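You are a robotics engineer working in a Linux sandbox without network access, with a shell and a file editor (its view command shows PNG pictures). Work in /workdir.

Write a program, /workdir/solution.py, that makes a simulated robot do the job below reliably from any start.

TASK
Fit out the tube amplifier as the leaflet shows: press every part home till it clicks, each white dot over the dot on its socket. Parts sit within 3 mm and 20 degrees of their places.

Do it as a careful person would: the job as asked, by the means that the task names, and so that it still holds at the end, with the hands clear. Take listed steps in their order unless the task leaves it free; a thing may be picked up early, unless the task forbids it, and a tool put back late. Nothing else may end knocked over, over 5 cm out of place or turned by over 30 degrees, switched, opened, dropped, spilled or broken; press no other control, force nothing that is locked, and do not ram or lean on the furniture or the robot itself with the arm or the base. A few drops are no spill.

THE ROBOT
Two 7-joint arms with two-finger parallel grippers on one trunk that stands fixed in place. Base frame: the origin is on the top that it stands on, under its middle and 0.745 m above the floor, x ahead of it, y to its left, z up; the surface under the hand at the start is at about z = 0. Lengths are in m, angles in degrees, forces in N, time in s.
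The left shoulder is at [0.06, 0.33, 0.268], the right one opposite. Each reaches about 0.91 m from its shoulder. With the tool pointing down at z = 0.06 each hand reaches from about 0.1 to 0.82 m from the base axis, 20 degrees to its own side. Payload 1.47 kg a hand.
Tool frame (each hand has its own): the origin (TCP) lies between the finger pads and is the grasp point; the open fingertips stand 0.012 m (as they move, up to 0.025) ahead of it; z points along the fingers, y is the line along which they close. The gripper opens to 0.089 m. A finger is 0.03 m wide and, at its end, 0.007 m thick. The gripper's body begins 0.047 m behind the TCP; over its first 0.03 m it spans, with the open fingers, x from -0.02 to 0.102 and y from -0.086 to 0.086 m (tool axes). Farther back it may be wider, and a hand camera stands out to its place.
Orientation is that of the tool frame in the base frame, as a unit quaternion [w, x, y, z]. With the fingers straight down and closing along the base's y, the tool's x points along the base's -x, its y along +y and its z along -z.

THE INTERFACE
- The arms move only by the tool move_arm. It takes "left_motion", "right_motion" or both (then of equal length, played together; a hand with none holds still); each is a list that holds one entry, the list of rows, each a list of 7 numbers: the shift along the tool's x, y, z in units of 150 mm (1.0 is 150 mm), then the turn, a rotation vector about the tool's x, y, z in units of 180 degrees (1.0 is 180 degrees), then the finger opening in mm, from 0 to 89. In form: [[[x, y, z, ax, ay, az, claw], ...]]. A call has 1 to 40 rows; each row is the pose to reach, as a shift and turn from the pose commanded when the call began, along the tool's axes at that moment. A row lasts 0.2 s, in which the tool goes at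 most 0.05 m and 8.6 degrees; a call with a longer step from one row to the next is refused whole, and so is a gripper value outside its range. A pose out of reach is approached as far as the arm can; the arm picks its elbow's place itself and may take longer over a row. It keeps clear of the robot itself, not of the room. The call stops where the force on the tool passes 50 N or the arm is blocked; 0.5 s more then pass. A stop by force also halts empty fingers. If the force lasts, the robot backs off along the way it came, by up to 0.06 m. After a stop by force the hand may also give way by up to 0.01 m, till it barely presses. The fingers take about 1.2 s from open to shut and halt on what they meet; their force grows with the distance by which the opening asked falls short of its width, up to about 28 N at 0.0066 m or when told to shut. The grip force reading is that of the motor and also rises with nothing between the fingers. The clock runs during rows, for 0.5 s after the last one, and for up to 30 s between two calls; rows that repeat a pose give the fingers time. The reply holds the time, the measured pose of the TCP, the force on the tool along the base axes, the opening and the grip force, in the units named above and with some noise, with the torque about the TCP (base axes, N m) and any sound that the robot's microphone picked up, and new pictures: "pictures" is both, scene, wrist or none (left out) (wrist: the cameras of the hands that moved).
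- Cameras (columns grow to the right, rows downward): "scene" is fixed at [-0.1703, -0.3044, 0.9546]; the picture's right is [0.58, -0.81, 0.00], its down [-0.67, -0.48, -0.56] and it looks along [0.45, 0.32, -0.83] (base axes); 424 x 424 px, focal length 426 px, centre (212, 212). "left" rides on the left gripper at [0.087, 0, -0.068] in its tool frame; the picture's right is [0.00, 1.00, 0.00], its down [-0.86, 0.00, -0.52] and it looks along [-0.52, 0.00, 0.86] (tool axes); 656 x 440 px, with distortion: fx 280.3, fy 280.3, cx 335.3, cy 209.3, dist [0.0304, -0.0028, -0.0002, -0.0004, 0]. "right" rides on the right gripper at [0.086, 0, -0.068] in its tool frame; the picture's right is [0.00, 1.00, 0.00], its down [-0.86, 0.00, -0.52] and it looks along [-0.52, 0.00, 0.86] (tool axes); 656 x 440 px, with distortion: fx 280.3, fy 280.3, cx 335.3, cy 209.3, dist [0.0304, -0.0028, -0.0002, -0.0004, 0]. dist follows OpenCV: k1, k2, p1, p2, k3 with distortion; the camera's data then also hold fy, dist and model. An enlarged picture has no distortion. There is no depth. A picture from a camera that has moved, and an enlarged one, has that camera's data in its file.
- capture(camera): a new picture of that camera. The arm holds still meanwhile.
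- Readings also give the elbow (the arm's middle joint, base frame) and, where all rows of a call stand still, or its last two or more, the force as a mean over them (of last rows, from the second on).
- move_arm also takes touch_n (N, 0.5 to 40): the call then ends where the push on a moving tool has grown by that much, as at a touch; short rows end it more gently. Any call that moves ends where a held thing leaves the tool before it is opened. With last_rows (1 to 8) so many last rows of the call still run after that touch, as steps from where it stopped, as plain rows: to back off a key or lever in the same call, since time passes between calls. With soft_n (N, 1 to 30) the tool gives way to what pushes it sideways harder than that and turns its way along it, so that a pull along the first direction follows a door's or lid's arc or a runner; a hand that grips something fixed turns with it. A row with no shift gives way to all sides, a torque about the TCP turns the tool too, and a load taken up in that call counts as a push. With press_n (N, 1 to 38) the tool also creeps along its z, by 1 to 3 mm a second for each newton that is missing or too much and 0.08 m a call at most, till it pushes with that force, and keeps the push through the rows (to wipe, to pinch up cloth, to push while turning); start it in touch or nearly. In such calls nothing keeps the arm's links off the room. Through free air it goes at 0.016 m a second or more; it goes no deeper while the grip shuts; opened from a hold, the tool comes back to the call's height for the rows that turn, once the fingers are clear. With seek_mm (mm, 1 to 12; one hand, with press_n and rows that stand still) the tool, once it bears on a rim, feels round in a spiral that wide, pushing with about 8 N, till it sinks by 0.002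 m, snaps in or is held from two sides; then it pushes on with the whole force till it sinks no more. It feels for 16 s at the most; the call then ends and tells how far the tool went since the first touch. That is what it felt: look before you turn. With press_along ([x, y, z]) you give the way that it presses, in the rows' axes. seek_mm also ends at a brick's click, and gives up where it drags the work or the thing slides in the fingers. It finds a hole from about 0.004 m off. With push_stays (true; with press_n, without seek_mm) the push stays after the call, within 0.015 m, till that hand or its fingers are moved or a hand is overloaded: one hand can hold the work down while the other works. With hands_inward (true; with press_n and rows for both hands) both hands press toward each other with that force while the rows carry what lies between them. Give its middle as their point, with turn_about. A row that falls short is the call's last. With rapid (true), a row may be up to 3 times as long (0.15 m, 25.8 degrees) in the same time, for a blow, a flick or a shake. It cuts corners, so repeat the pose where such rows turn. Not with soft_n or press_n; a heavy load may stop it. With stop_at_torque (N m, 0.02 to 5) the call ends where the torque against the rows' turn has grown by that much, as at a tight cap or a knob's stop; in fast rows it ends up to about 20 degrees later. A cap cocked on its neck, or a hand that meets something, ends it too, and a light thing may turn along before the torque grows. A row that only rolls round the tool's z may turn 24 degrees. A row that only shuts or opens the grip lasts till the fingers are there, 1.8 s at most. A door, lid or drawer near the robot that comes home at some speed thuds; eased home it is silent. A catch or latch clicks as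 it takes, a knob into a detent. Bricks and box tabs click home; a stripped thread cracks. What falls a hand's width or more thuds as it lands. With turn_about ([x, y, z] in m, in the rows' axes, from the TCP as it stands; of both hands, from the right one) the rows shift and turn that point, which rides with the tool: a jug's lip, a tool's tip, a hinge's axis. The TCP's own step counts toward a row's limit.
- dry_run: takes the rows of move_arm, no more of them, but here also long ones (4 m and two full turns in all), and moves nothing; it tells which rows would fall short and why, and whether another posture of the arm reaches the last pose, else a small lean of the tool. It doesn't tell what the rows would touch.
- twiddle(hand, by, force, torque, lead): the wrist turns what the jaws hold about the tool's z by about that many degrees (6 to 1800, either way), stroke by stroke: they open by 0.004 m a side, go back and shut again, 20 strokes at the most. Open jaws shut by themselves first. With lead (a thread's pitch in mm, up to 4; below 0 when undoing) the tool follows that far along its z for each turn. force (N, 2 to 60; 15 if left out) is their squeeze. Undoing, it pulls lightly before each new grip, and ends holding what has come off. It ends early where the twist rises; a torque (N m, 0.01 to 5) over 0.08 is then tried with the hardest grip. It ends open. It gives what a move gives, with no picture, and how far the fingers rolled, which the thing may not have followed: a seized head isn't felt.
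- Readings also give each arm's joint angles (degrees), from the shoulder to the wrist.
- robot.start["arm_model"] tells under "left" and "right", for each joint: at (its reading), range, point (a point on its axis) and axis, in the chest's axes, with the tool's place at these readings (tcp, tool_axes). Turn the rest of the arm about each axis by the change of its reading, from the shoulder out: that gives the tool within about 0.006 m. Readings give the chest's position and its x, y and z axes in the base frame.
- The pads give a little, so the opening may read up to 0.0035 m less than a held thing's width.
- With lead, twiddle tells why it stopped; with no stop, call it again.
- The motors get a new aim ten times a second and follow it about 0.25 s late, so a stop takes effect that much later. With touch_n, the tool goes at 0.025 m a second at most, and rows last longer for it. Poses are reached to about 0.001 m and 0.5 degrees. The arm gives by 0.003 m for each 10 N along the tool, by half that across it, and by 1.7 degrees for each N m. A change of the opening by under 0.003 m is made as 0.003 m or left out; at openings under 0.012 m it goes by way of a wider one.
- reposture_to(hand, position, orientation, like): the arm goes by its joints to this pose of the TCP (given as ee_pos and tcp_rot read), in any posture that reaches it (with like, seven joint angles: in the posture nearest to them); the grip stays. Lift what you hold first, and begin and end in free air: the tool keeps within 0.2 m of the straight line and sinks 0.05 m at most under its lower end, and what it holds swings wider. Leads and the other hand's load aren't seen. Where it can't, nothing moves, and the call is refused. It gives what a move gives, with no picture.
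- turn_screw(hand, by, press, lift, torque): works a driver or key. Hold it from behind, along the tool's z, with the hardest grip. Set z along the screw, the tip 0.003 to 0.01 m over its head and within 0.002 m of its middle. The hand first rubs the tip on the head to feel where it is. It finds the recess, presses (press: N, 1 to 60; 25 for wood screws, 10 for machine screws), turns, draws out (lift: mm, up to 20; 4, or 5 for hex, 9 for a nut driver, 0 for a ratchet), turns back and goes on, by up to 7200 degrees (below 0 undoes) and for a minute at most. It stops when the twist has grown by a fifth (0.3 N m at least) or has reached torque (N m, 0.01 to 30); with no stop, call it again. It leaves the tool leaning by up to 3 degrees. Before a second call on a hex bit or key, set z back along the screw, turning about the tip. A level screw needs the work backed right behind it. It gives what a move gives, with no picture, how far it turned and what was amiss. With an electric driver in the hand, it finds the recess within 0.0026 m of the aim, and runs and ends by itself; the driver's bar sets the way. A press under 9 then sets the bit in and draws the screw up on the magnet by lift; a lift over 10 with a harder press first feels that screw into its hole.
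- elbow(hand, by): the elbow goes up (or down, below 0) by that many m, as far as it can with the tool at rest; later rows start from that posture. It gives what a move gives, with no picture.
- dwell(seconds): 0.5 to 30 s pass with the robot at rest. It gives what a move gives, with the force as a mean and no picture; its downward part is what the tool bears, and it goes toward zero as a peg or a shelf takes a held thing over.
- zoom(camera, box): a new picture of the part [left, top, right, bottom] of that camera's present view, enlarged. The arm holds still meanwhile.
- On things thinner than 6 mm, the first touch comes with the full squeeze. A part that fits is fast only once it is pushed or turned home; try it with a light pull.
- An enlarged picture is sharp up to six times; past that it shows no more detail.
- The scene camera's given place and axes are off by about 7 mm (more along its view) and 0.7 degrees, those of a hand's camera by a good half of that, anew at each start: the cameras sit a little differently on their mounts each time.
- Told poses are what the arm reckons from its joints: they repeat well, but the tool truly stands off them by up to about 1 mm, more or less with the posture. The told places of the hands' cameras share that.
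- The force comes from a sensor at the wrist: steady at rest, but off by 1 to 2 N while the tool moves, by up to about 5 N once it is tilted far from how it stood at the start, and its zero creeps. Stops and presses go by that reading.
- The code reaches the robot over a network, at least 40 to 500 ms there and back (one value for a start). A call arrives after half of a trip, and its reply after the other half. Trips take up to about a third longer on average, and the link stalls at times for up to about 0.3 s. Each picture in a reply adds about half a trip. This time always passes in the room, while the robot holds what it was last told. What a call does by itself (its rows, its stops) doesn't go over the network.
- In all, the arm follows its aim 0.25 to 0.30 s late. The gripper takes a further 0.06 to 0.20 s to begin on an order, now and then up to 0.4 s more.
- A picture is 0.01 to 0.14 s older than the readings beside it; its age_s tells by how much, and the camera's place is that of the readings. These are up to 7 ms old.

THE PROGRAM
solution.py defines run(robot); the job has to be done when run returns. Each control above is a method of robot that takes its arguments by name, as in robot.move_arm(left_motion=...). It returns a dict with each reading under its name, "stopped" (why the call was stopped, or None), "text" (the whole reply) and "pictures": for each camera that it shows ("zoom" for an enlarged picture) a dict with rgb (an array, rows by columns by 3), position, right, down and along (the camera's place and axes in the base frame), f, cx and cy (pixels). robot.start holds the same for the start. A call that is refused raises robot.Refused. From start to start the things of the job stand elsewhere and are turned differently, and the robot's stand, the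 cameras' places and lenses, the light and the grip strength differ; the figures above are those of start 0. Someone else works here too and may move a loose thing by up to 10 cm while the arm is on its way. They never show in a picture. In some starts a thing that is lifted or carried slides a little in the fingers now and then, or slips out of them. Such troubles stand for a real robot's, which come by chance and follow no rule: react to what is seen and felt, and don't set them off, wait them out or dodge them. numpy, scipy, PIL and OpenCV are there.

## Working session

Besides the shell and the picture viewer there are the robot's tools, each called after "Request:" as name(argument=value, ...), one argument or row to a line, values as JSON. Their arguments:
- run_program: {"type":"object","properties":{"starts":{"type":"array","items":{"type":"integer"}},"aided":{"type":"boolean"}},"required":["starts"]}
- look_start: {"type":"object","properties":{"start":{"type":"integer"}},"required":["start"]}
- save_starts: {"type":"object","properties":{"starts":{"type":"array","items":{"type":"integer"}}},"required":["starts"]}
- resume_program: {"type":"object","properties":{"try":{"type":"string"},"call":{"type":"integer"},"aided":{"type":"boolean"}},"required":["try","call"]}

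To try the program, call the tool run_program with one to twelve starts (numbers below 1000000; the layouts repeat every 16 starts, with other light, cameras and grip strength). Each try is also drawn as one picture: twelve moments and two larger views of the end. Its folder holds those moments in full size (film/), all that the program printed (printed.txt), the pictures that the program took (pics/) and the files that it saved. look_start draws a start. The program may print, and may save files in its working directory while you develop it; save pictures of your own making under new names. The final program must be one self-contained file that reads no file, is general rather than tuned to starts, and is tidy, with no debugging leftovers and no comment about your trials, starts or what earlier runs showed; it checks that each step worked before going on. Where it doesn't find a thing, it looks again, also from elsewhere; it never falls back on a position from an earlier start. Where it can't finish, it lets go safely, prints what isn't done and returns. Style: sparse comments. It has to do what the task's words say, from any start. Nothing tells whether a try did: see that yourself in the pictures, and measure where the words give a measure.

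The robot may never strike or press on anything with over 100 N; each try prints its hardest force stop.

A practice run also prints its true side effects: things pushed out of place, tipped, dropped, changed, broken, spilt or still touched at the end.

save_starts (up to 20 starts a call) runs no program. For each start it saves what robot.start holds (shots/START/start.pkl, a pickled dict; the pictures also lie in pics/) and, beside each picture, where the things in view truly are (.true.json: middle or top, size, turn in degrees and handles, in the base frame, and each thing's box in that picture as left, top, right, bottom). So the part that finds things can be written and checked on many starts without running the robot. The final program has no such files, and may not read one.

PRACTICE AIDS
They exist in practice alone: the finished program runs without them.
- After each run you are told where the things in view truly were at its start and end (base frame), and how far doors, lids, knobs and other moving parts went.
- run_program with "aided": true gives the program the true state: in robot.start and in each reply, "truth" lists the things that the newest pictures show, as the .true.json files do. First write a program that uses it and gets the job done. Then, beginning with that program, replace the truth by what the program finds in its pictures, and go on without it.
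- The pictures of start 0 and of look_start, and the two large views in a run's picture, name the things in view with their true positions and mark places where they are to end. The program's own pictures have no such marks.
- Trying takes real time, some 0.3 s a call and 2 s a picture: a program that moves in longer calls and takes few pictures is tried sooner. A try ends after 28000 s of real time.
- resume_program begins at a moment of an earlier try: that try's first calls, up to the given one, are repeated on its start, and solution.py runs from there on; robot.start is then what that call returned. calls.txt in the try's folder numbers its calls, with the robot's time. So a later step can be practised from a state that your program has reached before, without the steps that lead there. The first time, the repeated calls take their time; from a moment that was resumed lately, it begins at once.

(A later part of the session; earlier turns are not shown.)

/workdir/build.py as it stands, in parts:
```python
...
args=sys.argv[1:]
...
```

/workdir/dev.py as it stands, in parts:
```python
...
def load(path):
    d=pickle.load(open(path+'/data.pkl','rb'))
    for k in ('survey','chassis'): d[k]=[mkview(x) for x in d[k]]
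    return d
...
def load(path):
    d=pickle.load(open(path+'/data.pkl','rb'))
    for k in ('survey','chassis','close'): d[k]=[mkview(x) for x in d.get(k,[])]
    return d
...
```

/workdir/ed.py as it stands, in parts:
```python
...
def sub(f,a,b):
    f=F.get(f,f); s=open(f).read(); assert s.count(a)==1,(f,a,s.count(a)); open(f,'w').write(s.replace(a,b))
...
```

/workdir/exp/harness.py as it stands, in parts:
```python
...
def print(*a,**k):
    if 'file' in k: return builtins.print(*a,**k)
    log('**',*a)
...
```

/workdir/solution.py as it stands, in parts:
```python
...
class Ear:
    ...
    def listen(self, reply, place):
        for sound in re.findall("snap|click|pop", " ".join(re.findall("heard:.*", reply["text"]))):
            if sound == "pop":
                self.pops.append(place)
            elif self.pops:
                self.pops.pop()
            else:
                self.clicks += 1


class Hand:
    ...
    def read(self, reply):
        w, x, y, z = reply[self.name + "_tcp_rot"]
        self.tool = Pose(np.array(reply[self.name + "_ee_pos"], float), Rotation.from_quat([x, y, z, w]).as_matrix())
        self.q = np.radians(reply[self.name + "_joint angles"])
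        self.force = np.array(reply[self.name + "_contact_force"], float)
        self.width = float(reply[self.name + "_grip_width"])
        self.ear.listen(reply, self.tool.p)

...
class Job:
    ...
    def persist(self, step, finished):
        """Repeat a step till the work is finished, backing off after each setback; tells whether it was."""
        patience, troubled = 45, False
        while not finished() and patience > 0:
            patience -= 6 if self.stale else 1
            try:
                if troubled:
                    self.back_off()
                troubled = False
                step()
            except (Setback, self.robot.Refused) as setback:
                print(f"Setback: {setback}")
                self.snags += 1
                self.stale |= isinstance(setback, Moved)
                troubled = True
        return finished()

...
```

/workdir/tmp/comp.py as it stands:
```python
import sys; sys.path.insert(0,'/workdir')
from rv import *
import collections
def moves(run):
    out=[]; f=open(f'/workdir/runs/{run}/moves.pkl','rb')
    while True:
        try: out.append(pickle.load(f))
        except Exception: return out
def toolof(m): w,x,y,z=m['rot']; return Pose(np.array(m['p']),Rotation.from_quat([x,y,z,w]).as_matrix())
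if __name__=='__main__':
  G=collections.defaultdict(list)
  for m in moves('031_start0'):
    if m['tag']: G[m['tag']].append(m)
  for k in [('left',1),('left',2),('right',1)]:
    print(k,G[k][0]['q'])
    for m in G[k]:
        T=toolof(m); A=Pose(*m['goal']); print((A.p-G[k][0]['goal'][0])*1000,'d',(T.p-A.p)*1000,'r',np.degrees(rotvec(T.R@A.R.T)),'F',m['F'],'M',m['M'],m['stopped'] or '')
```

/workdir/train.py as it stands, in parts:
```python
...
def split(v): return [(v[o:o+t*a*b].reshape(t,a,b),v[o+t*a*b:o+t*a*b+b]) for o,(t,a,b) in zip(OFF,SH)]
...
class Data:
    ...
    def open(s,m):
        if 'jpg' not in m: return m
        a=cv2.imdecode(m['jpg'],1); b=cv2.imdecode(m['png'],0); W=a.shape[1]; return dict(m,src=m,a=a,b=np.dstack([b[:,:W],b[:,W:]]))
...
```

```bash
cd /workdir; cat exp/harness.py; cat exp/x.py; cat exp/stage.py; cat build.py
```

```text
import pickle, time, os, traceback
np.set_printoptions(precision=1,suppress=True,linewidth=170)
START=int(os.getcwd().split('start')[-1].split('_')[0]) if 'start' in os.getcwd() else 0
NAMES=['rectifier','power','capacitor','radio','shield','knob','jewel']
def labels(k):
    out=[]
    for l in pickle.load(open(f'/workdir/tmp/lab{k}.pkl','rb')):
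        kind=KINDS[l['kind']]; ax=np.sin(np.radians(l['tilt']))*level(l['az'])+np.cos(np.radians(l['tilt']))*Z
        out.append(Thing([kind],along(np.array(l['c'])-ax*kind.length/2,ax)))
    return out
class Spy:
    def __init__(s,robot): s.r=robot; s.start=robot.start; s.Refused=robot.Refused; s.n=0; s.truth=robot.start.get('truth',[]); s.t=0; s.job=None
    def __getattr__(s,name):
        def call(**k):
            try: r=getattr(s.r,name)(**k)
            except s.Refused as e: log('   REFUSED',name,str(e)[:200],k.get('position'),np.round(k.get('like',0)),[np.degrees(h.q).round() for h in s.job.hands]); raise
            if name=='reposture_to':
                q=np.array(r[k['hand']+'_joint angles']); h=s.job.hands[k['hand']=='right']
                print(s.n,k['hand'],'dq',np.abs(q-np.degrees(h.q)).max().round(),'t',round(r['time_s']-s.t,1),'dev',np.abs(q-k['like']).max().round(),'q',q.round(),'elbow z',r[k['hand']+'_elbow'][2],'err',(np.array(r[k['hand']+'_ee_pos'])-k['position'])*1000,file=MOVES,flush=True)
            if s.t>CAP: raise TimeUp()
            s.n+=1; s.last=r['text']; s.t=r.get('time_s',s.t); s.truth=r.get('truth',s.truth)
            h=re.search('heard:.*',r['text'])
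            if h: log('   ',h.group(0))
            if r.get('stopped') and 'as much as was asked' not in r['stopped']: log('   STOPPED',r['stopped'][:200])
            return r
        return call
class TimeUp(Exception): pass
EXTRA=dict; CAP=2600; ONLY=None; SPY=None; MOVES=open('moves.txt','w'); LOG=open('log.txt','w'); PICS=open('views.pkl','wb')
def log(*a): print(f'[{SPY.n} {SPY.t:.0f}s]',*a,file=LOG,flush=True)
def true_of(kind,point):
    c=[t for t in SPY.truth if NAMES[kind.label-8] in t['name']]
    return min(c,key=lambda t:np.linalg.norm(point-t['centre'])) if c else None
def versus(tag,kind,pose):
    m=pose.apply(Z*kind.length/2); t=true_of(kind,m)
    if t: log('   ',tag,'true-est',(t['centre']-m)*1000,'tilt',t['tilt'],round(angle(pose.axis,Z)),'yaw',t['yaw'],round(wrap(heading(pose.R[:,0])+90)))
    return t
def tup(P): return (P.p.copy(),P.R.copy())
_view=Hand.capture
def view(self):
    v=_view(self); J=SPY.job; import inspect as I
    stack=[f.function for f in I.stack(0)]
    v.rec=dict(jpg=cv2.imencode('.jpg',v.rgb,[1,96,cv2.IMWRITE_JPEG_SAMPLING_FACTOR,cv2.IMWRITE_JPEG_SAMPLING_FACTOR_444])[1],hand=v.hand,f=v.f,centre=v.centre,size=v.size,opening=self.width,
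        told=tup(v.told),tool=tup(v.tool),pose=tup(v.pose),stack=stack,n=SPY.n,truth=SPY.truth,hands=[(tup(h.tool),h.width,h.held and (h.held.kind.label,tup(h.held.pose))) for h in J.hands],
        fixtures=[([CHASSIS,TUBE_BOARD,SMALL_BOARD,LEAFLET].index(t.shapes),tup(t.pose)) for t in J.bench.fixtures],loose=[(t.kind.label,tup(t.pose)) for t in J.bench.loose],done=[s.filled for s in J.bench.seats],**EXTRA())
    pickle.dump(v.rec,PICS); PICS.flush(); return v
Hand.capture=view
def show(x): return x.name if isinstance(x,(Hand,Kind)) else (x.kind.name,x.at) if isinstance(x,Seat) else (x.middle*1000).round() if isinstance(x,Thing) and x.kind else ''
def around(name,before=None,after=None,cls=Job):
    f=getattr(cls,name)
    def g(self,*a,**k):
        if before: before(self,*a)
        try: r=f(self,*a,**k)
        except Setback:
            if after: after(self,'FAIL',*a)
            raise
        if after: after(self,r,*a)
        return r
    setattr(cls,name,g)
for n in ('survey','fetch','take','set_down','pass_over','insert','thumb','pull_out','mend','coax'): around(n,lambda J,*a,n=n:log(n,*map(show,a)))
def _surveyed(J,r):
    B=J.bench; log('    found',[sum(p.kind is k for p in B.loose) for k in KINDS],'fix',[([CHASSIS,TUBE_BOARD,SMALL_BOARD,LEAFLET].index(t.shapes),round(t.support,2)) for t in B.fixtures],'trim',[(h.trim.p*1000).round(1).tolist() for h in J.hands])
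around('survey',None,_surveyed)
def _shut0(J,hand,grip,part): log('    grip',hand.name,grip.use,f'cost {grip.cost:.1f} lean {angle(hand.tool.axis,-Z):.0f} w {grip.width*1000:.1f} open {grip.opening*1000:.0f} F',hand.force); versus('before',part.kind,part.pose)
around('shut',_shut0,lambda J,r,hand,*a:log(f'    width {hand.width*1000:.1f} force',hand.force))
_refind=refind
def refind(held,views):
    r=_refind(held,views); log('    refind',(r.ends-held.ends).ravel()*1000,round(r.support,2),r.matched); return r
_dot=find_dot
def find_dot(part,views):
    r=_dot(part,views); log('    dot',round(r[0]),round(r[1])); return r
def _measured(J,r,hand,views):
    if hand.held: log('    held foot',hand.held.pose.p*1000,'tilt',np.degrees(hand.held.pose.axis[:2]),round(hand.held.support,2)); versus('held',hand.held.kind,hand.tool@hand.held.pose)
around('measure',None,_measured)
def _re0(J,fx,views):
    out=[]
    for t in fx: s=replace(t); fit([s],views,(9,5,3,3)); out.append((round(s.support,2),int(s.seen),round(1000*s.pose.gap(t.pose)[0],1)))
    if any(a<.6 and b>50 or c>1.5 for a,b,c in out): log('    recheck',out)
around('recheck',_re0)
def _push0(J,hand,seat,goal):
    J._goal=goal
    if SPY.truth: hand.capture()
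    log('    seat',hand.name,seat.at,'try',seat.tries,'tool x',round(heading(goal.R[:,0])),'chassis',round(heading(J.bench.chassis.pose.R[:,0])),'lean',round(angle(goal.axis,-Z),1)); versus('hover',seat.kind,hand.tool@hand.held.pose); J._home=seat.kind.home; J._c=J.ear.clicks
def _push1(J,r,hand,seat,goal):
    d=(hand.tool.p-goal.p)*1000; log('    pushed',seat.kind.name,r,'clicks',J.ear.clicks-J._c,'F',hand.force,'off base',d[:2],'tool',(goal.R.T@d)[:2],'z %.1f'%d[2]); versus('home',seat.kind,J.bench.home(seat))
around('push',_push0,_push1)
_caught=Job.caught
def caught(hand): r=_caught(hand); log('    caught',r); return r
Job.caught=staticmethod(caught)
def _go(h,r,goal,*a):
    if r=='FAIL': log('    short',h.name,(h.tool.p*1000).round(),'goal',(goal.p*1000).round(),'turn',round(h.tool.gap(goal)[1]),'q',[np.degrees(k.q).round() for k in SPY.job.hands],'F',h.force)
around('go',None,_go,Hand)
def _tr(J,r,h,goal,*a):
    if r=='FAIL': log('    travel',h.name,(h.tool.p*1000).round(),'goal',(goal.p*1000).round(),goal.axis,'q',np.degrees(h.q).round())
around('travel',None,_tr)
around('thumb',lambda J,seat:setattr(J,'_home',seat.kind.home),lambda J,r,seat:versus('home',seat.kind,J.bench.home(seat)))
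_bear=Hand.bear
def bear(self,goal):
    out=[]; F0=self.force; low=.005 if goal.p[2]<self.tool.p[2] else -.011
    try:
        for p in _bear(self,goal):
            e=(self.tool.p-goal.p)*1000; f=self.force-F0
            out.append(f'{e[2]+1000*(SPY.job._home-low):.1f}:{p:.0f}'+(f'/{np.hypot(*f[:2]):.0f}' if np.hypot(*f[:2])>2 else '')+(f'~{np.hypot(*e[:2]):.1f}' if np.hypot(*e[:2])>1 else '')); yield p
    finally: log('    bear',' '.join(out))
Hand.bear=bear
import builtins
def print(*a,**k):
    if 'file' in k: return builtins.print(*a,**k)
    log('**',*a)
_run=run
def run(robot):
    global SPY
    SPY=Spy(robot); J=SPY.job=Job(SPY)
    try:
        for kind in (ONLY or KINDS): J.fit_all(kind)
        J.clear_hands()
    except Exception: log(traceback.format_exc()[-1500:])
    import resource
    builtins.print('cpu',round(time.process_time()),'t',round(SPY.t),'MB',resource.getrusage(0).ru_maxrss//1000,'clicked',''.join('x' if s.clicked and s.filled else 'o' if s.filled else '.' for s in J.bench.seats))
RECS=open('moves.pkl','wb'); _arrive=Hand.arrive
def arrive(self,reply,goal):
    pickle.dump(dict(n=SPY.n,t=SPY.t,hand=self.name,goal=tup(goal),p=reply[self.name+'_ee_pos'],rot=reply[self.name+'_tcp_rot'],q=reply[self.name+'_joint angles'],F=reply[self.name+'_contact_force'],M=reply[self.name+'_moment'],w=reply[self.name+'_grip_width'],stopped=reply['stopped'],
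        held=self.held and (self.held.kind.label,tup(self.held.pose)),heard=re.findall('heard:.*',reply['text']),tag=getattr(SPY,'tag',None) if 'tag' in SPY.__dict__ else None),RECS); RECS.flush()
    return _arrive(self,reply,goal)
Hand.arrive=arrive
CAP=2900
CAP=3300
STAGE={160:(SMALL,.03,25),173:(SMALL,-.02,-25),163:(POWER,.03,0),179:(POWER,-.01,0)}.get(START)
def stage(J,kind,x,ang):
    B=J.bench; J.survey(); cg=J.choose_grip; C=B.chassis.pose; who=J.hands[1]
    cg=J.choose_grip; it=min((p for p in B.loose if p.kind is kind and p.tilt>45),key=lambda p:np.linalg.norm(p.middle-C.apply([.2,.12,0]))).middle
    J.choose_grip=lambda h,p,l=20:(l,None) if p.tilt<45 or (h is not who if ang else np.linalg.norm(p.middle-it)>.03) else cg(h,p,l)
    J.persist(lambda:J.fetch(kind,B.loose),J.holder); del J.choose_grip
    hand=J.holder(); held=hand.held; out=C.R[:,1]; cl=Clutter(J.obstacles(hand)); opts=[]
    flat=min((turn(Y,a) for a in range(-40,41)),key=lambda R:abs(angle(DOWN@R@held.pose.axis,Z)-90))
    for flip,lean,gap,up,x0 in itertools.product((0,180),(0,15,25,35),np.arange(.002,.05,.004) if ang else (.002,),(.001,.005,.011),[x] if ang else np.arange(.08,.2,.01)):
        R=DOWN@flat; ax=level(heading(C.R[:,0])+ang+flip); R=turn(ax,lean*np.sign(cross(ax,Z)@out))@turn(Z,heading(ax)-heading(R@held.pose.axis))@R
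        m=C.apply([x0,.105+kind.radius+gap+abs(np.sin(np.radians(ang)))*kind.length/2,kind.radius+up]); opts.append((100*gap+300*up+5*x0,Pose(m-R@held.middle,R)))
    c,goal=cheapest(opts,lambda g:np.inf if cl.clearance(np.vstack([body(hand.width+.008),body(hand.width,held)]),[g,g.shifted(Z*.03)])<.0005 else hand.effort(g,g.shifted(Z*.2)))
    log('staging',c); J.travel(hand,goal.shifted(Z*.03)); hand.feel(goal,4,.003); part=Thing([kind],hand.tool@held.pose); hand.let_go(.008,-.06*hand.aim.axis); B.loose.append(part); part.pose=part.pose.shifted(Z*(kind.radius-part.middle[2]))
    if not ang:
        way=-C.R[:,0]; J.park(hand); pick=None
        for far,hand in itertools.product(np.arange(C.local(part.middle)[0]-x,.01,-.015),J.hands):
            cl=Clutter([t for t in B.things() if t is not part])
            pick=cheapest([(c,r) for c,*r in strokes(part,way,far)],lambda r:tightness(cl.clearance(body(0),between(r[0].shifted(r[1]),r[0],.015)+[r[0].shifted(r[1])]))+hand.effort(r[0].advanced(-.06),r[0],r[0].shifted(r[1])),8)[1]
            if pick: break
        s,step,_=pick; J.park(J.other(hand),part.middle)
        J.travel(hand,s.advanced(-.045),0); hand.feel(s,4,.004); hand.feel(hand.aim.shifted(step),10,.004); log('staged',far,C.local(hand.tool.p)*1000); hand.move(hand.aim.advanced(-.06),stride=.015)
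        part.pose=part.pose.shifted(way*far); J.misses=[]; return
    far=(part.pose.apply(kind.surface)@out).max()-part.middle@out if not ang else kind.radius+.004
    opts=[(0,Pose((part.middle+(far+.014)*out)*[1,1,0]+Z*.016,turn(cross(Z,out),25)@pointing_down(heading(out)+f)).advanced(-fingertip(0))) for f in (90,-90)]
    s=cheapest(opts,lambda g:hand.effort(g,g.shifted(Z*.2)))[1]; J.travel(hand,s.shifted(Z*.04),0); hand.feel(s,4,.004)
    gap=C.local(part.pose.apply(kind.surface))[:,1].min()-.105; hand.feel(hand.aim.shifted(-out*(gap+.008)),2.5,.001); log('staged',gap,C.local(hand.tool.p)*1000); hand.move(hand.aim.advanced(-.06),stride=.015)
    part.pose=part.pose.shifted(-out*gap); J.misses=[]
_fa=Job.fit_all
def fit_all(J,kind):
    if STAGE and kind is RECTIFIER:
        try: stage(J,*STAGE)
        except Exception: log('** staging failed',traceback.format_exc()[-400:])
    _fa(J,kind)
Job.fit_all=fit_all
_strokes=strokes
around('coax',None,lambda J,r,hand,part,*a:log('    coaxed',r,(part.middle*1000).round(),'lean',round(angle(hand.tool.axis,-Z))))
import sys, glob
s=''.join(open(f).read() for f in sorted(glob.glob('/workdir/src/*.py'))); w=open('/workdir/tmp/weights.py').read()
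open('/workdir/lib.py','w').write(s+w)
args=sys.argv[1:]
if args!=['lib']:
    for a in args: s+='\n\n'+open(a).read()
    open('/workdir/solution.py','w').write(s+w)
```

```bash
cd /workdir; grep -B3 -A12 "staging failed" runs/038_start163/log.txt | cut -c1-200 | head -40; grep -n "capacitor" runs/038_start163/log.txt | cut -c1-200 | head -30
```

```text
[50 84s]     before true-est [0.  0.2 0.6] tilt 91 89 yaw -86.0 -84
[51 85s]     width 31.6 force [ 0.1 -0.1  0.2]
[52 87s] staging 3.2466793157503986
[60 106s] ** staging failed Traceback (most recent call last):
  File "solution.py", line 2132, in fit_all
    try: stage(J,*STAGE)
         ~~~~~^^^^^^^^^^
  File "solution.py", line 2121, in stage
    s,step,_=pick; J.park(J.other(hand),part.middle)
    ^^^^^^^^
TypeError: cannot unpack non-iterable NoneType object

[60 106s] fetch rectifier tube 
[66 127s]     recheck [(np.float64(0.91), 90, np.float64(1.2)), (np.float64(0.76), 48, np.float64(2.8)), (np.float64(0.94), 465, np.float64(0.7))]
[66 127s] take left [286. 420.  29.] 
[72 140s]     grip left waist cost 0.5 lean 2 w 31.3 open 47 F [0.4 0.1 0.2]
124:[388 628s] fetch capacitor 
143:[466 745s]     pushed capacitor None clicks 0 F [0.  0.3 0.4] off base [-0.4  0.5] tool [ 0.5 -0.5] z -6.6
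146:[472 753s] thumb ('capacitor', (0.11, -0.044))
150:[491 774s] fetch capacitor 
170:[556 871s]     pushed capacitor None clicks 1 F [-0.3 -1.2  0.6] off base [-0.6  0.1] tool [-0.2  0.6] z -1.1
```

```bash
cd /workdir; sed -n 124,171p runs/038_start163/log.txt | cut -c1-230; cat runs/038_start163/printed.txt | tail -30 | cut -c1-200; ls runs/038_start163
```

```text
[388 628s] fetch capacitor 
[398 643s]     recheck [(np.float64(0.91), 294, np.float64(0.7)), (np.float64(0.62), 12, np.float64(2.4)), (np.float64(0.97), 496, np.float64(1.0))]
[398 643s] take right [294. 288.  26.] 
[405 659s]     grip right waist cost 1.1 lean 0 w 32.0 open 48 F [ 0.  -0.8  0.3]
[405 659s]     before true-est [-0.4  0.6  0.7] tilt 90 90 yaw 56.0 -125
[406 661s]     width 32.8 force [ 0.1 -0.7  0.4]
[407 663s] pass_over right
[415 678s]     refind [-2.4  0.6  0.4 -2.4 -1.4 -0.9] 0.77 97
[417 683s]     grip left crown cost 0.0 lean 45 w 32.0 open 48 F [ 0.3 -0.2  0.1]
[417 683s]     before true-est [1.  0.9 0.9] tilt 45 45 yaw -86.0 0
[418 684s]     width 32.8 force [0.3 0.3 0.1]
[434 706s]     refind [ 0.6 -0.2  0.5  0.5  0.3  0.5] 0.6 251
[434 706s]     dot -83 47
[434 706s]     held foot [ 0.6 -0.2 75.8] tilt [-0.   0.4] 0.6
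[434 706s]     held true-est [-0.2 -0.3  1.6] tilt 45 45 yaw 124.0 111
[434 706s] insert left
[443 721s]     seat left (0.11, -0.044) try 1 tool x 92 chassis 8 lean 0.4
[443 721s]     hover true-est [-0.5 -0.7  0.9] tilt 0 0 yaw 5.0 8
[465 744s]     bear 59.6:0 57.4:0 56.1:0 54.2:1 53.7:3 53.2:4 52.7:7 52.0:10 50.9:10 50.7:14 50.7:15 49.9:19 49.6:21 49.4:23 49.2:26 47.5:27 46.1:28 43.4:27~1.0 42.4:28 39.3:26
[466 745s]     pushed capacitor None clicks 0 F [0.  0.3 0.4] off base [-0.4  0.5] tool [ 0.5 -0.5] z -6.6
[466 745s]     home true-est [-0.2  0.2  3.5] tilt 0 0 yaw 6.0 8
[470 750s]     caught True
[472 753s] thumb ('capacitor', (0.11, -0.044))
[489 772s]     heard: snap
[489 772s]     bear 51.3:0 51.2:3~1.3 51.2:6 51.2:9 51.1:12 51.0:14 50.9:18 50.8:21 50.8:24~1.1 50.3:25 50.0:28 46.5:25/3
[491 774s]     home true-est [-1.2  0.2  0.5] tilt 1 0 yaw 6.0 8
[491 774s] fetch capacitor 
[498 785s]     recheck [(np.float64(0.96), 74, np.float64(0.9)), (np.float64(0.88), 7, np.float64(2.1)), (np.float64(0.97), 728, np.float64(2.2))]
[498 785s] take left [376. 433.  26.] 
[504 797s]     grip left waist cost 1.1 lean 1 w 32.0 open 48 F [0.2 0.  0. ]
[504 797s]     before true-est [ 0.9  0.7 -0.2] tilt 90 89 yaw 174.0 175
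[505 799s]     width 32.8 force [0.6 0.1 0.4]
[506 801s] pass_over left
[512 810s]     refind [-0.   0.1 -0.1 -0.  -0.1 -0.7] 0.48 54
[514 814s]     grip right crown cost 0.0 lean 45 w 32.0 open 48 F [ 0.  -1.4  0.4]
[514 814s]     before true-est [0.  0.1 0.9] tilt 46 45 yaw 96.0 180
[515 816s]     width 32.8 force [-0.1 -0.4  1.3]
[531 839s]     refind [-0.2 -0.7  1.8  0.6  0.1  1.8] 0.81 326
[531 839s]     dot -85 76
[531 839s]     held foot [-0.3 -0.7 76.4] tilt [0.6 0.6] 0.81
[531 839s]     held true-est [ 0.  -1.6  1.5] tilt 44 44 yaw -128.0 -111
[531 839s] insert right
[540 854s]     seat right (-0.11, -0.044) try 1 tool x -86 chassis 8 lean 0.8
[540 854s]     hover true-est [0.1 0.8 2.9] tilt 0 0 yaw 8.0 8
[555 870s]     heard: snap
[555 870s]     bear 59.9:-0 57.5:-0 56.3:-0 53.5:0 52.6:0 51.3:3 50.9:4/3 49.3:6/2 49.2:8 48.7:10 48.3:12 47.2:16 44.9:13/2
[556 871s]     pushed capacitor None clicks 1 F [-0.3 -1.2  0.6] off base [-0.6  0.1] tool [-0.2  0.6] z -1.1
[556 871s]     home true-est [-1.1  0.3  1.5] tilt 0 0 yaw 8.0 8
cpu 96 t 2065 MB 254 clicked xxxxxxxxxxxxxxxxx
calls.txt
film
film.png
log.txt
moves.pkl
moves.txt
pics
printed.txt
solution.py
views.pkl
```

```bash
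cd /workdir; grep -B6 -A6 "stopped short" runs/038_start162/log.txt | cut -c1-260; echo ----; grep -B6 -A5 "no clear way" runs/038_start168/log.txt | cut -c1-260; echo ---; grep -B5 -A5 "no clear way" runs/038_start170/log.txt | cut -c1-260; echo ---; grep -B8 -A8 "has moved" runs/038_start173/log.txt | cut -c1-220
```

```text
[1064 1932s]     home true-est [0.1 1.1 0. ] tilt 0 0 yaw 118.0 -90
[1066 1936s] fetch knob 
[1076 1954s] take left [ 229. -318.   19.] 
[1080 1965s]    STOPPED stopped in row 5 (left hand): the arm was blocked (arm near the other arm); the commanded pose is now the measured one
[1080 1965s]     short left [ 228. -316.  127.] goal [ 229. -318.   93.] turn 0 q [array([74., 46.,  2., 67., -1., 68., -6.]), array([-37., -10.,   3., 109.,   0.,  81., 134.])] F [-0.3  0.2 -1.6]
[1080 1965s]     travel left [ 228. -316.  127.] goal [ 229. -318.   93.] [ 0. -0. -1.] q [74. 46.  2. 67. -1. 68. -6.]
[1080 1965s] ** Setback: the left hand stopped short
[1081 1967s] fetch knob 
[1090 1982s] take left [ 229. -318.   19.] 
[1097 1999s]     grip left crown cost 0.0 lean 0 w 24.6 open 41 F [-0.6 -0.5  1. ]
[1097 1999s]     before true-est [-0.1  0.8  0.5] tilt 0 0 yaw -21.0 -164
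[1098 2002s]     width 24.1 force [-0.5 -0.6  1. ]
[1099 2004s] insert left
----
[1220 1807s]    REFUSED reposture_to it found no way there; nothing moved [0.2152290125641147, 0.3262821542832651, 0.19200892762258995] [ 77.  46.   0.  56.  -0.  78. -13.] [array([-37., -10.,  -0., 109.,  -0.,  81.,   0.]), array([ 62.,  47.,   2.,  45.,  13.
[1221 1810s]    REFUSED reposture_to it found no way there; nothing moved [0.2152290125641147, 0.3262821542832651, 0.19200892762258995] [ 77.  46.   0.  56.  -0.  78. -13.] [array([-37., -10.,  -0., 109.,  -0.,  81.,   0.]), array([ 65.,  -4.,  -7., 116.,  -1.
[1222 1811s]    REFUSED reposture_to it found no way there; nothing moved [0.2152290125641147, 0.3262821542832651, 0.24200892762258996] [ 77.  48.   0.  45.  -0.  88. -13.] [array([-37., -10.,  -0., 109.,  -0.,  81.,   0.]), array([ 62., -16.,  -8., 127.,  -2.
[1223 1812s]    REFUSED reposture_to it found no way there; nothing moved [0.2152290125641147, 0.3262821542832651, 0.19200892762258995] [ 77.  46.   0.  56.  -0.  78. -13.] [array([-37., -10.,  -0., 109.,  -0.,  81.,   0.]), array([ 61., -19.,  -9., 130.,  -3.
[1224 1813s]    REFUSED reposture_to it found no way there; nothing moved [0.2152290125641147, 0.3262821542832651, 0.24200892762258996] [ 77.  48.   0.  45.  -0.  88. -13.] [array([-37., -10.,  -0., 109.,  -0.,  81.,   0.]), array([ 60., -20.,  -9., 131.,  -4.
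[1224 1813s]     travel right [300. -46. 264.] goal [215. 326.  93.] [ 0. -0. -1.] q [ 60. -20.  -9. 131.  -4.  69. -37.]
[1224 1813s] ** Setback: the right hand has no clear way to its goal
[1224 1813s] fetch pilot jewel 
[1231 1824s] take right [215. 327.  19.] 
[1239 1840s]     grip right crown cost 0.0 lean 0 w 19.0 open 35 F [0.  0.5 0.1]
[1239 1840s]     before true-est [-0.9  0.4 -0. ] tilt 0 0 yaw 79.0 -70
[1240 1842s]     width 17.9 force [0.2 0.5 0.3]
---
[1137 1590s]    REFUSED reposture_to it found no way there; nothing moved [0.1673042734822502, -0.24755327436819985, 0.3020089276225899] [  79.   23.    0.   75.   -0.   82. -144.] [array([  63.,  -26.,  -13.,  126.,   -6.,   79., -171.]), array([ -1.,  -9.,  
[1138 1590s]    REFUSED reposture_to it found no way there; nothing moved [0.1673042734822502, -0.24755327436819985, 0.19200892762258992] [  79.   24.    0.   91.   -0.   65. -144.] [array([  63.,  -26.,  -13.,  126.,   -6.,   80., -172.]), array([ -1.,  -9., 
[1139 1591s]    REFUSED reposture_to it found no way there; nothing moved [0.1673042734822502, -0.24755327436819985, 0.24200892762258996] [  79.   22.    0.   85.   -0.   72. -144.] [array([  63.,  -27.,  -13.,  127.,   -6.,   80., -172.]), array([ -1.,  -9., 
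[1140 1592s]    REFUSED reposture_to it found no way there; nothing moved [0.1673042734822502, -0.24755327436819985, 0.3020089276225899] [  79.   23.    0.   75.   -0.   82. -144.] [array([  63.,  -27.,  -13.,  127.,   -6.,   80., -172.]), array([ -1.,  -9.,  
[1140 1592s]     travel left [300.  82. 320.] goal [ 167. -248.   93.] [ 0.  0. -1.] q [  63.  -27.  -13.  127.   -6.   80. -172.]
[1140 1592s] ** Setback: the left hand has no clear way to its goal
[1140 1592s] fetch knob 
[1148 1606s]     recheck [(np.float64(0.93), 161, np.float64(3.7)), (np.float64(0.98), 371, np.float64(1.8)), (np.float64(0.92), 24, np.float64(1.4))]
[1148 1606s] take right [ 245. -358.   19.] 
[1154 1618s]     grip right shift cost 4.0 lean 15 w 24.6 open 41 F [-0.2  0.6  0.4]
[1154 1618s]     before true-est [-77.9 110.5   0.5] tilt 0 0 yaw -132.0 -38
---
[50 87s]     grip right waist cost 0.7 lean 3 w 20.8 open 37 F [ 0.1 -0.2  0. ]
[50 87s]     before true-est [1.6 0.5 0. ] tilt 117 118 yaw 58.0 157
[51 88s]     width 21.3 force [0.2 0.1 0.3]
[52 90s] staging 3.8575861215181533
[64 118s] staged 0.02782114148942376 [-19.2 170.5  38.8]
[65 120s] fetch rectifier tube 
[72 133s]     recheck [(np.float64(0.86), 526, np.float64(1.4)), (np.float64(0.94), 16, np.float64(1.6)), (np.float64(0.97), 564, np.float64(1.7))]
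[72 133s] take left [339. 375.  40.] 
[76 139s] ** Setback: the rectifier tube has moved
[77 142s] fetch rectifier tube 
[84 152s]     recheck [(np.float64(0.97), 359, np.float64(2.0)), (np.float64(0.0), 0, np.float64(0.0)), (np.float64(0.92), 637, np.float64(0.7))]
[84 152s] ** Setback: the rectifier tube is not where it was
[84 152s] fetch rectifier tube 
[84 152s] ** Setback: no loose rectifier tube is in sight
[84 152s] survey
[157 252s]     travel left [260. 385. 298.] goal [159. 481. 298.] [ 0.2  0.3 -0.9] q [-36. -68.   0. 155.  18.  85. -67.]
[157 252s]     found [1, 3, 2, 3, 3, 3, 1] fix [(0, np.float64(0.94)), (2, np.float64(0.97)), (1, np.float64(0.96)), (3, np.float64(0.8))] trim [[1.7, -2.5, -5.3], [-0.8, -4.8, -0.5]]
```

```bash
cd /workdir; sed -n '/fetch knob/,$p' runs/038_start163/log.txt | grep -v "bear\|recheck" | cut -c1-170 | head -90
```

```text
[1028 1625s] fetch knob 
[1038 1643s] take left [ 176. -189.    8.] 
[1045 1655s]     grip left crown cost 0.0 lean 0 w 24.6 open 41 F [-0.3 -0.9 -0.2]
[1045 1655s]     before true-est [-10.1  84.9   0.5] tilt 0 0 yaw -141.0 93
[1047 1659s]     width 40.0 force [-0.2 -0.9 -0.1]
[1047 1659s] ** Setback: the fingers did not close on the knob as they should
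[1048 1661s] fetch knob 
[1058 1683s] take right [ 188. -266.   13.] 
[1065 1697s]     grip right shift cost 3.9 lean 22 w 24.6 open 41 F [ 0.1 -1.4  0.4]
[1065 1697s]     before true-est [-22.4 162.1  -4.5] tilt 0 30 yaw -141.0 82
[1066 1698s]     width 25.2 force [-0.5 -1.6  1.3]
[1067 1700s] set_down right
[1074 1715s] fetch knob 
[1082 1727s] take right [ 342. -281.   19.] 
[1088 1738s]     grip right crown cost 0.0 lean 0 w 24.6 open 41 F [ 0.7 -1.2  0.7]
[1088 1738s]     before true-est [-125.7  208.3   -6.5] tilt 87 0 yaw 0.0 -3
[1089 1740s]     width 24.0 force [ 0.7 -1.1  0.9]
[1090 1742s] insert right
[1099 1756s]     seat right (0, -0.082) try 1 tool x -77 chassis 8 lean 0.1
[1099 1756s]     hover true-est [-106.2  -98.1  -76. ] tilt 87 0 yaw 0.0 118
[1119 1777s]     heard: snap
[1120 1778s]     pushed knob None clicks 1 F [ 0.7 -0.7  1.2] off base [-1.   0.5] tool [-0.8  0.8] z -0.6
[1120 1778s]     home true-est [-106.   -98.2  -45. ] tilt 87 0 yaw 0.0 8
[1122 1781s] fetch knob 
[1128 1791s] take right [216. -73.  12.] 
[1134 1806s]     grip right shift cost 4.3 lean 32 w 24.6 open 41 F [ 0.7 -1.2  0.7]
[1134 1806s]     before true-est [-0.2  0.7 -0.3] tilt 87 90 yaw 0.0 84
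[1135 1808s]     width 24.4 force [ 0.8 -1.2  0.6]
[1136 1810s] set_down right
[1143 1825s] fetch knob 
[1151 1837s] take right [ 167. -105.    9.] 
[1157 1848s]     grip right crown cost 0.0 lean 0 w 24.6 open 41 F [ 0.6 -1.9  0. ]
[1157 1848s]     before true-est [-0.6  0.4  0.5] tilt 0 0 yaw -141.0 3
[1158 1850s]     width 24.8 force [ 0.7 -1.8  0.1]
[1159 1852s] insert right
[1168 1866s]     seat right (0.055, -0.082) try 1 tool x -87 chassis 8 lean 0.1
[1168 1866s]     hover true-est [ 0.1 -0.8 -0.1] tilt 0 0 yaw -35.0 108
[1183 1882s]     heard: snap
[1184 1883s]     pushed knob None clicks 1 F [ 2.2  1.1 -0.1] off base [-0.7  0.8] tool [-0.8  0.6] z -0.5
[1184 1883s]     home true-est [-0.3 -0.   0. ] tilt 0 0 yaw -35.0 8
[1186 1886s] fetch knob 
[1194 1898s] take right [ 321. -144.   19.] 
[1200 1908s]     grip right crown cost 0.0 lean 0 w 24.6 open 41 F [ 0.8 -1.5  0.6]
[1200 1908s]     before true-est [-0.4 -0.2  0.5] tilt 0 0 yaw 50.0 -121
[1201 1910s]     width 24.0 force [ 1.1 -1.5  0.7]
[1202 1912s] insert right
[1211 1926s]     seat right (-0.055, -0.082) try 1 tool x -77 chassis 8 lean 0.1
[1211 1926s]     hover true-est [-0.4  0.4  0.2] tilt 0 0 yaw -101.0 88
[1226 1943s]     heard: snap
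[1227 1944s]     pushed knob None clicks 1 F [ 1.1 -0.6  1.2] off base [-0.9 -0.4] tool [0.2 0.9] z -0.8
[1227 1944s]     home true-est [-0.7 -0.5  0. ] tilt 0 0 yaw -100.0 8
[1229 1947s] fetch pilot jewel 
[1237 1965s] take left [140. 419.  10.] 
[1244 1979s]     grip left shift cost 3.9 lean 30 w 19.0 open 35 F [ 0.2 -0.6 -0.3]
[1245 1981s]     width 19.6 force [ 0.2 -0.6 -0.3]
[1246 1983s] set_down left
[1253 1998s] fetch pilot jewel 
[1261 2010s] take left [255. 485.  19.] 
[1267 2021s]     grip left crown cost 0.0 lean 0 w 19.0 open 35 F [-0.1 -1.  -0.3]
[1268 2022s]     width 17.6 force [ 0.  -1.  -0.4]
[1269 2024s] insert left
[1278 2040s]     seat left (0.11, -0.085) try 1 tool x -61 chassis 8 lean 0.2
[1294 2057s]     heard: snap
[1295 2058s]     pushed pilot jewel None clicks 1 F [-0.5 -0.9  0.4] off base [-0.3 -0.1] tool [-0.1  0.3] z -0.6
```

```bash
cd /workdir; python3 - <<'E'
import pickle
for l in pickle.load(open('tmp/lab3.pkl','rb')):
    if l['kind']>=5: print(l)
E
cat tmp/met2.py | head -30; grep -n "knob" runs/038_start179/log.txt | cut -c1-150 | head -20;  grep -A3 "take .* \[ *1[67]" runs/038_start179/log.txt | cut -c1-150
```

```text
{'kind': 5, 'c': array([ 0.17555, -0.1887 ,  0.009  ]), 'tilt': 0, 'az': np.float64(0.0), 'score': np.float64(0.8783799614525857), 'true': array([ 0.176, -0.189,  0.009]), 'yaw': -145.0}
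{'kind': 5, 'c': array([ 0.2154, -0.0726,  0.012 ]), 'tilt': 87, 'az': np.float64(83.0), 'score': np.float64(0.8624202131419414), 'true': array([ 0.216, -0.072,  0.012]), 'yaw': 0.0}
{'kind': 5, 'c': array([ 0.188375, -0.265625,  0.014   ]), 'tilt': 33, 'az': np.float64(183.75), 'score': np.float64(0.8665315389454584), 'true': array([ 0.188375, -0.265625,  0.014   ]), 'yaw': 0}
{'kind': 6, 'c': array([0.1425, 0.42  , 0.0095]), 'tilt': 90, 'az': np.float64(37.5), 'score': np.float64(0.774288203350856), 'true': array([0.1425, 0.42  , 0.0095]), 'yaw': 0}
import sys; sys.path.insert(0,'/workdir'); sys.path.insert(0,'/workdir/tmp')
from rv import *
from comp import moves,toolof
ims=[]
for arg in sys.argv[2:]:
    s,n=arg.split(':'); run=sys.argv[1]+'_start'+s; n=int(n); R=[r for r in recs(run) if r['n']<=n][-3:]; M=[m for m in moves(run) if R[-1]['n']<m['n']<=n]
    for m in M: T=toolof(m); G=Pose(*m['goal']); print(arg,m['n'],'to goal (tool axes)',T.local(G.p)*1000,'F',np.array(m['F']),'M',100*np.array(m['M']),'w',m['w'],str(m['stopped'])[:50],'lean %.0f'%angle(T.axis,-Z))
    T=toolof(M[-1]); L=loose(R[-1]); p=min(L,key=lambda p:np.linalg.norm(p.middle-T.p)); t=truth(R[-1],p.kind,p.middle); print('   part',p.middle*1000,round(p.tilt),t['centre'],t['tilt'],t['yaw'],round(heading(p.pose.axis)),'in tool',T.local(p.middle)*1000,T.local(t['centre'])*1000)
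    for r in R:
        v=mk(r); im=draw(v,[p]+fixtures(r)[:3])
        for piece in gripper(M[0]['w'])[0:8:4]+gripper(M[0]['w'])[1:8:4]: cv2.polylines(im,[cv2.convexHull(v.project(T.apply(piece)).astype(np.int32))],True,(255,0,255))
        ims.append(crop(im,v.project(p.middle),260,220))
grid(ims,3,'/workdir/tmp/o.png',1.5)
353:[1067 1838s] fetch knob 
364:[1114 1922s]     pushed knob None clicks 1 F [-0.3  1.6 -0.1] off base [-0.1  2.2] tool [-2.1 -0.6] z -5.2
366:[1116 1925s] fetch knob 
373:[1139 1975s] fetch knob 
383:[1182 2046s]     pushed knob None clicks 1 F [ 0.4  0.  -0.4] off base [ 0.6 -0.3] tool [ 0.3 -0.6] z -0.2
385:[1184 2050s] fetch knob 
392:[1205 2095s] fetch knob 
404:[1253 2165s]     pushed knob None clicks 1 F [ 0.7 -0.1 -0.1] off base [0.5 0.7] tool [-0.5 -0.7] z -2.6
[1077 1857s] take left [ 175. -189.    9.] 
[1084 1874s]     grip left crown cost 0.3 lean 0 w 24.6 open 35 F [-0.2  0.  -0.5]
[1084 1874s]     before true-est [0.9 0.1 0.5] tilt 0 0 yaw -145.0 38
[1085 1876s]     width 23.9 force [-0.3  0.  -0.3]
```

```bash
cd /workdir; export OMP_NUM_THREADS=1; python3 build.py lib; python3 tmp/met2.py 038 163:1047
```

```text
163:1047 1044 to goal (tool axes) [ 0.2 -0.1  0.1] F [-0.2 -0.8 -0.4] M [10. -2. -1.] w 0.0404 None lean 0
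163:1047 1045 to goal (tool axes) [ 0.1 -0.3  0.2] F [-0.3 -0.9 -0.2] M [12. -3. -1.] w 0.0404 None lean 0
163:1047 1046 to goal (tool axes) [ 0.2 -0.2  0.1] F [-0.2 -0.9 -0.1] M [11. -1. -1.] w 0.0 None lean 0
163:1047 1047 to goal (tool axes) [ 0.2 -0.2 -0. ] F [-0.2 -0.9 -0.1] M [12. -2. -1.] w 0.04 None lean 0
   part [ 176.3 -189.4    8.5] 0 [0.176, -0.189, 0.009] 0 -145.0 -177 in tool [ 0.4  0.3 19.4] [ 0.1 -0.1 18.9]
```

View /workdir/tmp/o.png

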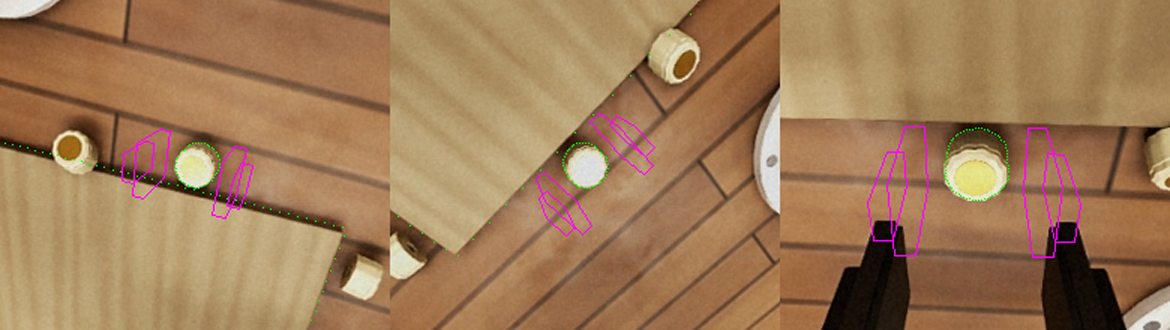

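```bash
cd /workdir; cp -r src tmp/src_ctx16; head -c 600 tmp/weights.py; echo; wc tmp/weights.py; tail -c 200 tmp/weights.py; python3 build.py; python3 - <<'E'
import ast,re,collections
s=open('/workdir/solution.py').read(); t=ast.parse(s)
defs=set()
for n in ast.walk(t):
    if isinstance(n,(ast.FunctionDef,ast.ClassDef)): defs.add(n.name)
    if isinstance(n,ast.Name) and isinstance(n.ctx,ast.Store): defs.add(n.id)
    if isinstance(n,ast.Attribute) and isinstance(n.ctx,ast.Store): defs.add(n.attr)
    if isinstance(n,ast.alias): defs.add(n.asname or n.name)
used=set()
for n in ast.walk(t):
    if isinstance(n,ast.Name) and isinstance(n.ctx,ast.Load): used.add(n.id)
    if isinstance(n,ast.Attribute) and isinstance(n.ctx,ast.Load): used.add(n.attr)
print(sorted(d for d in defs-used))
for f in ast.walk(t):
    if isinstance(f,ast.FunctionDef):
        st={n.id for n in ast.walk(f) if isinstance(n,ast.Name) and isinstance(n.ctx,ast.Store)}|{a.arg for a in f.args.args}
        ld={n.id for n in ast.walk(f) if isinstance(n,ast.Name) and isinstance(n.ctx,ast.Load)}
        if st-ld-{'_','self'}: print(f.name,st-ld-{'_','self'})
print(collections.Counter(len(l)//5*5 for l in s.split('\n') if len(l)>115))
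E
cat ed.py
```

```text
# The layers of Net, packed.
WEIGHTS = """
{Wp48S^xk9=GL@E0stWa8~^|S5YJf5;e#UY{r~_3gMf{N9{KK-{~g+>=#^MuNH`cTIQA5TG+}^bDUv+W%~>xZH<Yzn>V8Y4S>W{yE;u1mWG$_sOF{j6T%ZAZ
vR#bWB^Y5z;!ode$9pKm%NOG>Y1@GKl+6lO*^NDuNZ-a2hOP~C;o8yqjug@nJC`g#d>zz(lcT;ke{&=76e7Dnm_bOG;|&TWR3ziMhD}7+(io>8Pt<|{pOG97
g<bnQy3L$*;p2_HOjkI`FX@Aa#=;aI7Js_`{g9nI_;5jvn8Lp&-!Axrj-eR!<K%BR+^}4a^?0gpc7ID+H03YaHX&E)clv#~C*jUye1z`XQ3^ZkCL{%~dguSq
H?Gz@n8^WBdxOVNeQ7iqgFeWTTn%UgChRPzM$^3QRnPrcQFPMmqDdCTM2;Ecv1rcM>wJUM9A>*nhG}1jqZIA%_HJ`L|762ePlytj^;e6&KE|!tS@$$RYdzQ;
U=#3O;!GFSVcA<IV3LXd=G|lIooT$V>0d{&J6~<%b|R2K^M(%c_d}6X7L1h1d0Z!w(v^b(0
  707   712 84981 tmp/weights.py
r<8>lyd_nIHX~#Y^$8UD*hKp@+-NiZ5J_;X_SY}f7tKPC%mSixDqvWhBT&;kDI)l&1sxSe%QRPcqS>7D|udW
Z=XfqhufCnH87-R96RC_*-LE{rgr3I6n%s?t;o;`^$#3k=Gfhuz3*i&KNH~JBP@KRq*wp|-^1K7din@e00EPZ1f<difZh*XvBYQl0ssI200dcD
"""
['_', '__call__', '__matmul__', 'run']
Counter({120: 725, 115: 37, 125: 2})
F={k[0].upper():f'/workdir/src/{k}.py' for k in('a_base','b_arm','c_shapes','d_sight','e_grips','f_bench','g_job')}
def sub(f,a,b):
    f=F.get(f,f); s=open(f).read(); assert s.count(a)==1,(f,a,s.count(a)); open(f,'w').write(s.replace(a,b))
def cut(f,a,b,new):
    f=F.get(f,f); s=open(f).read(); i=s.index(a); j=s.index(b,i); open(f,'w').write(s[:i]+new+s[j:])
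```

```bash
cd /workdir; python3 - <<'E'
from ed import *
sub('G','''            except (Setback, self.robot.Refused) as setback:''','''            except (Setback, self.robot.Refused, ValueError, cv2.error) as setback:''')
sub('G','''                return
        pops.pop()
''','''                return
        pops.pop()
        print("A part was heard to come loose and has not clicked again.")
''')
E
python3 build.py; python3 -c "import ast;ast.parse(open('/workdir/solution.py').read())"; wc solution.py; df -h /workdir | tail -1; du -sh runs
```

```text
  2680  12357 182605 solution.py
/dev/vda        252G   15G   67G  18% /
9.2G	runs
```

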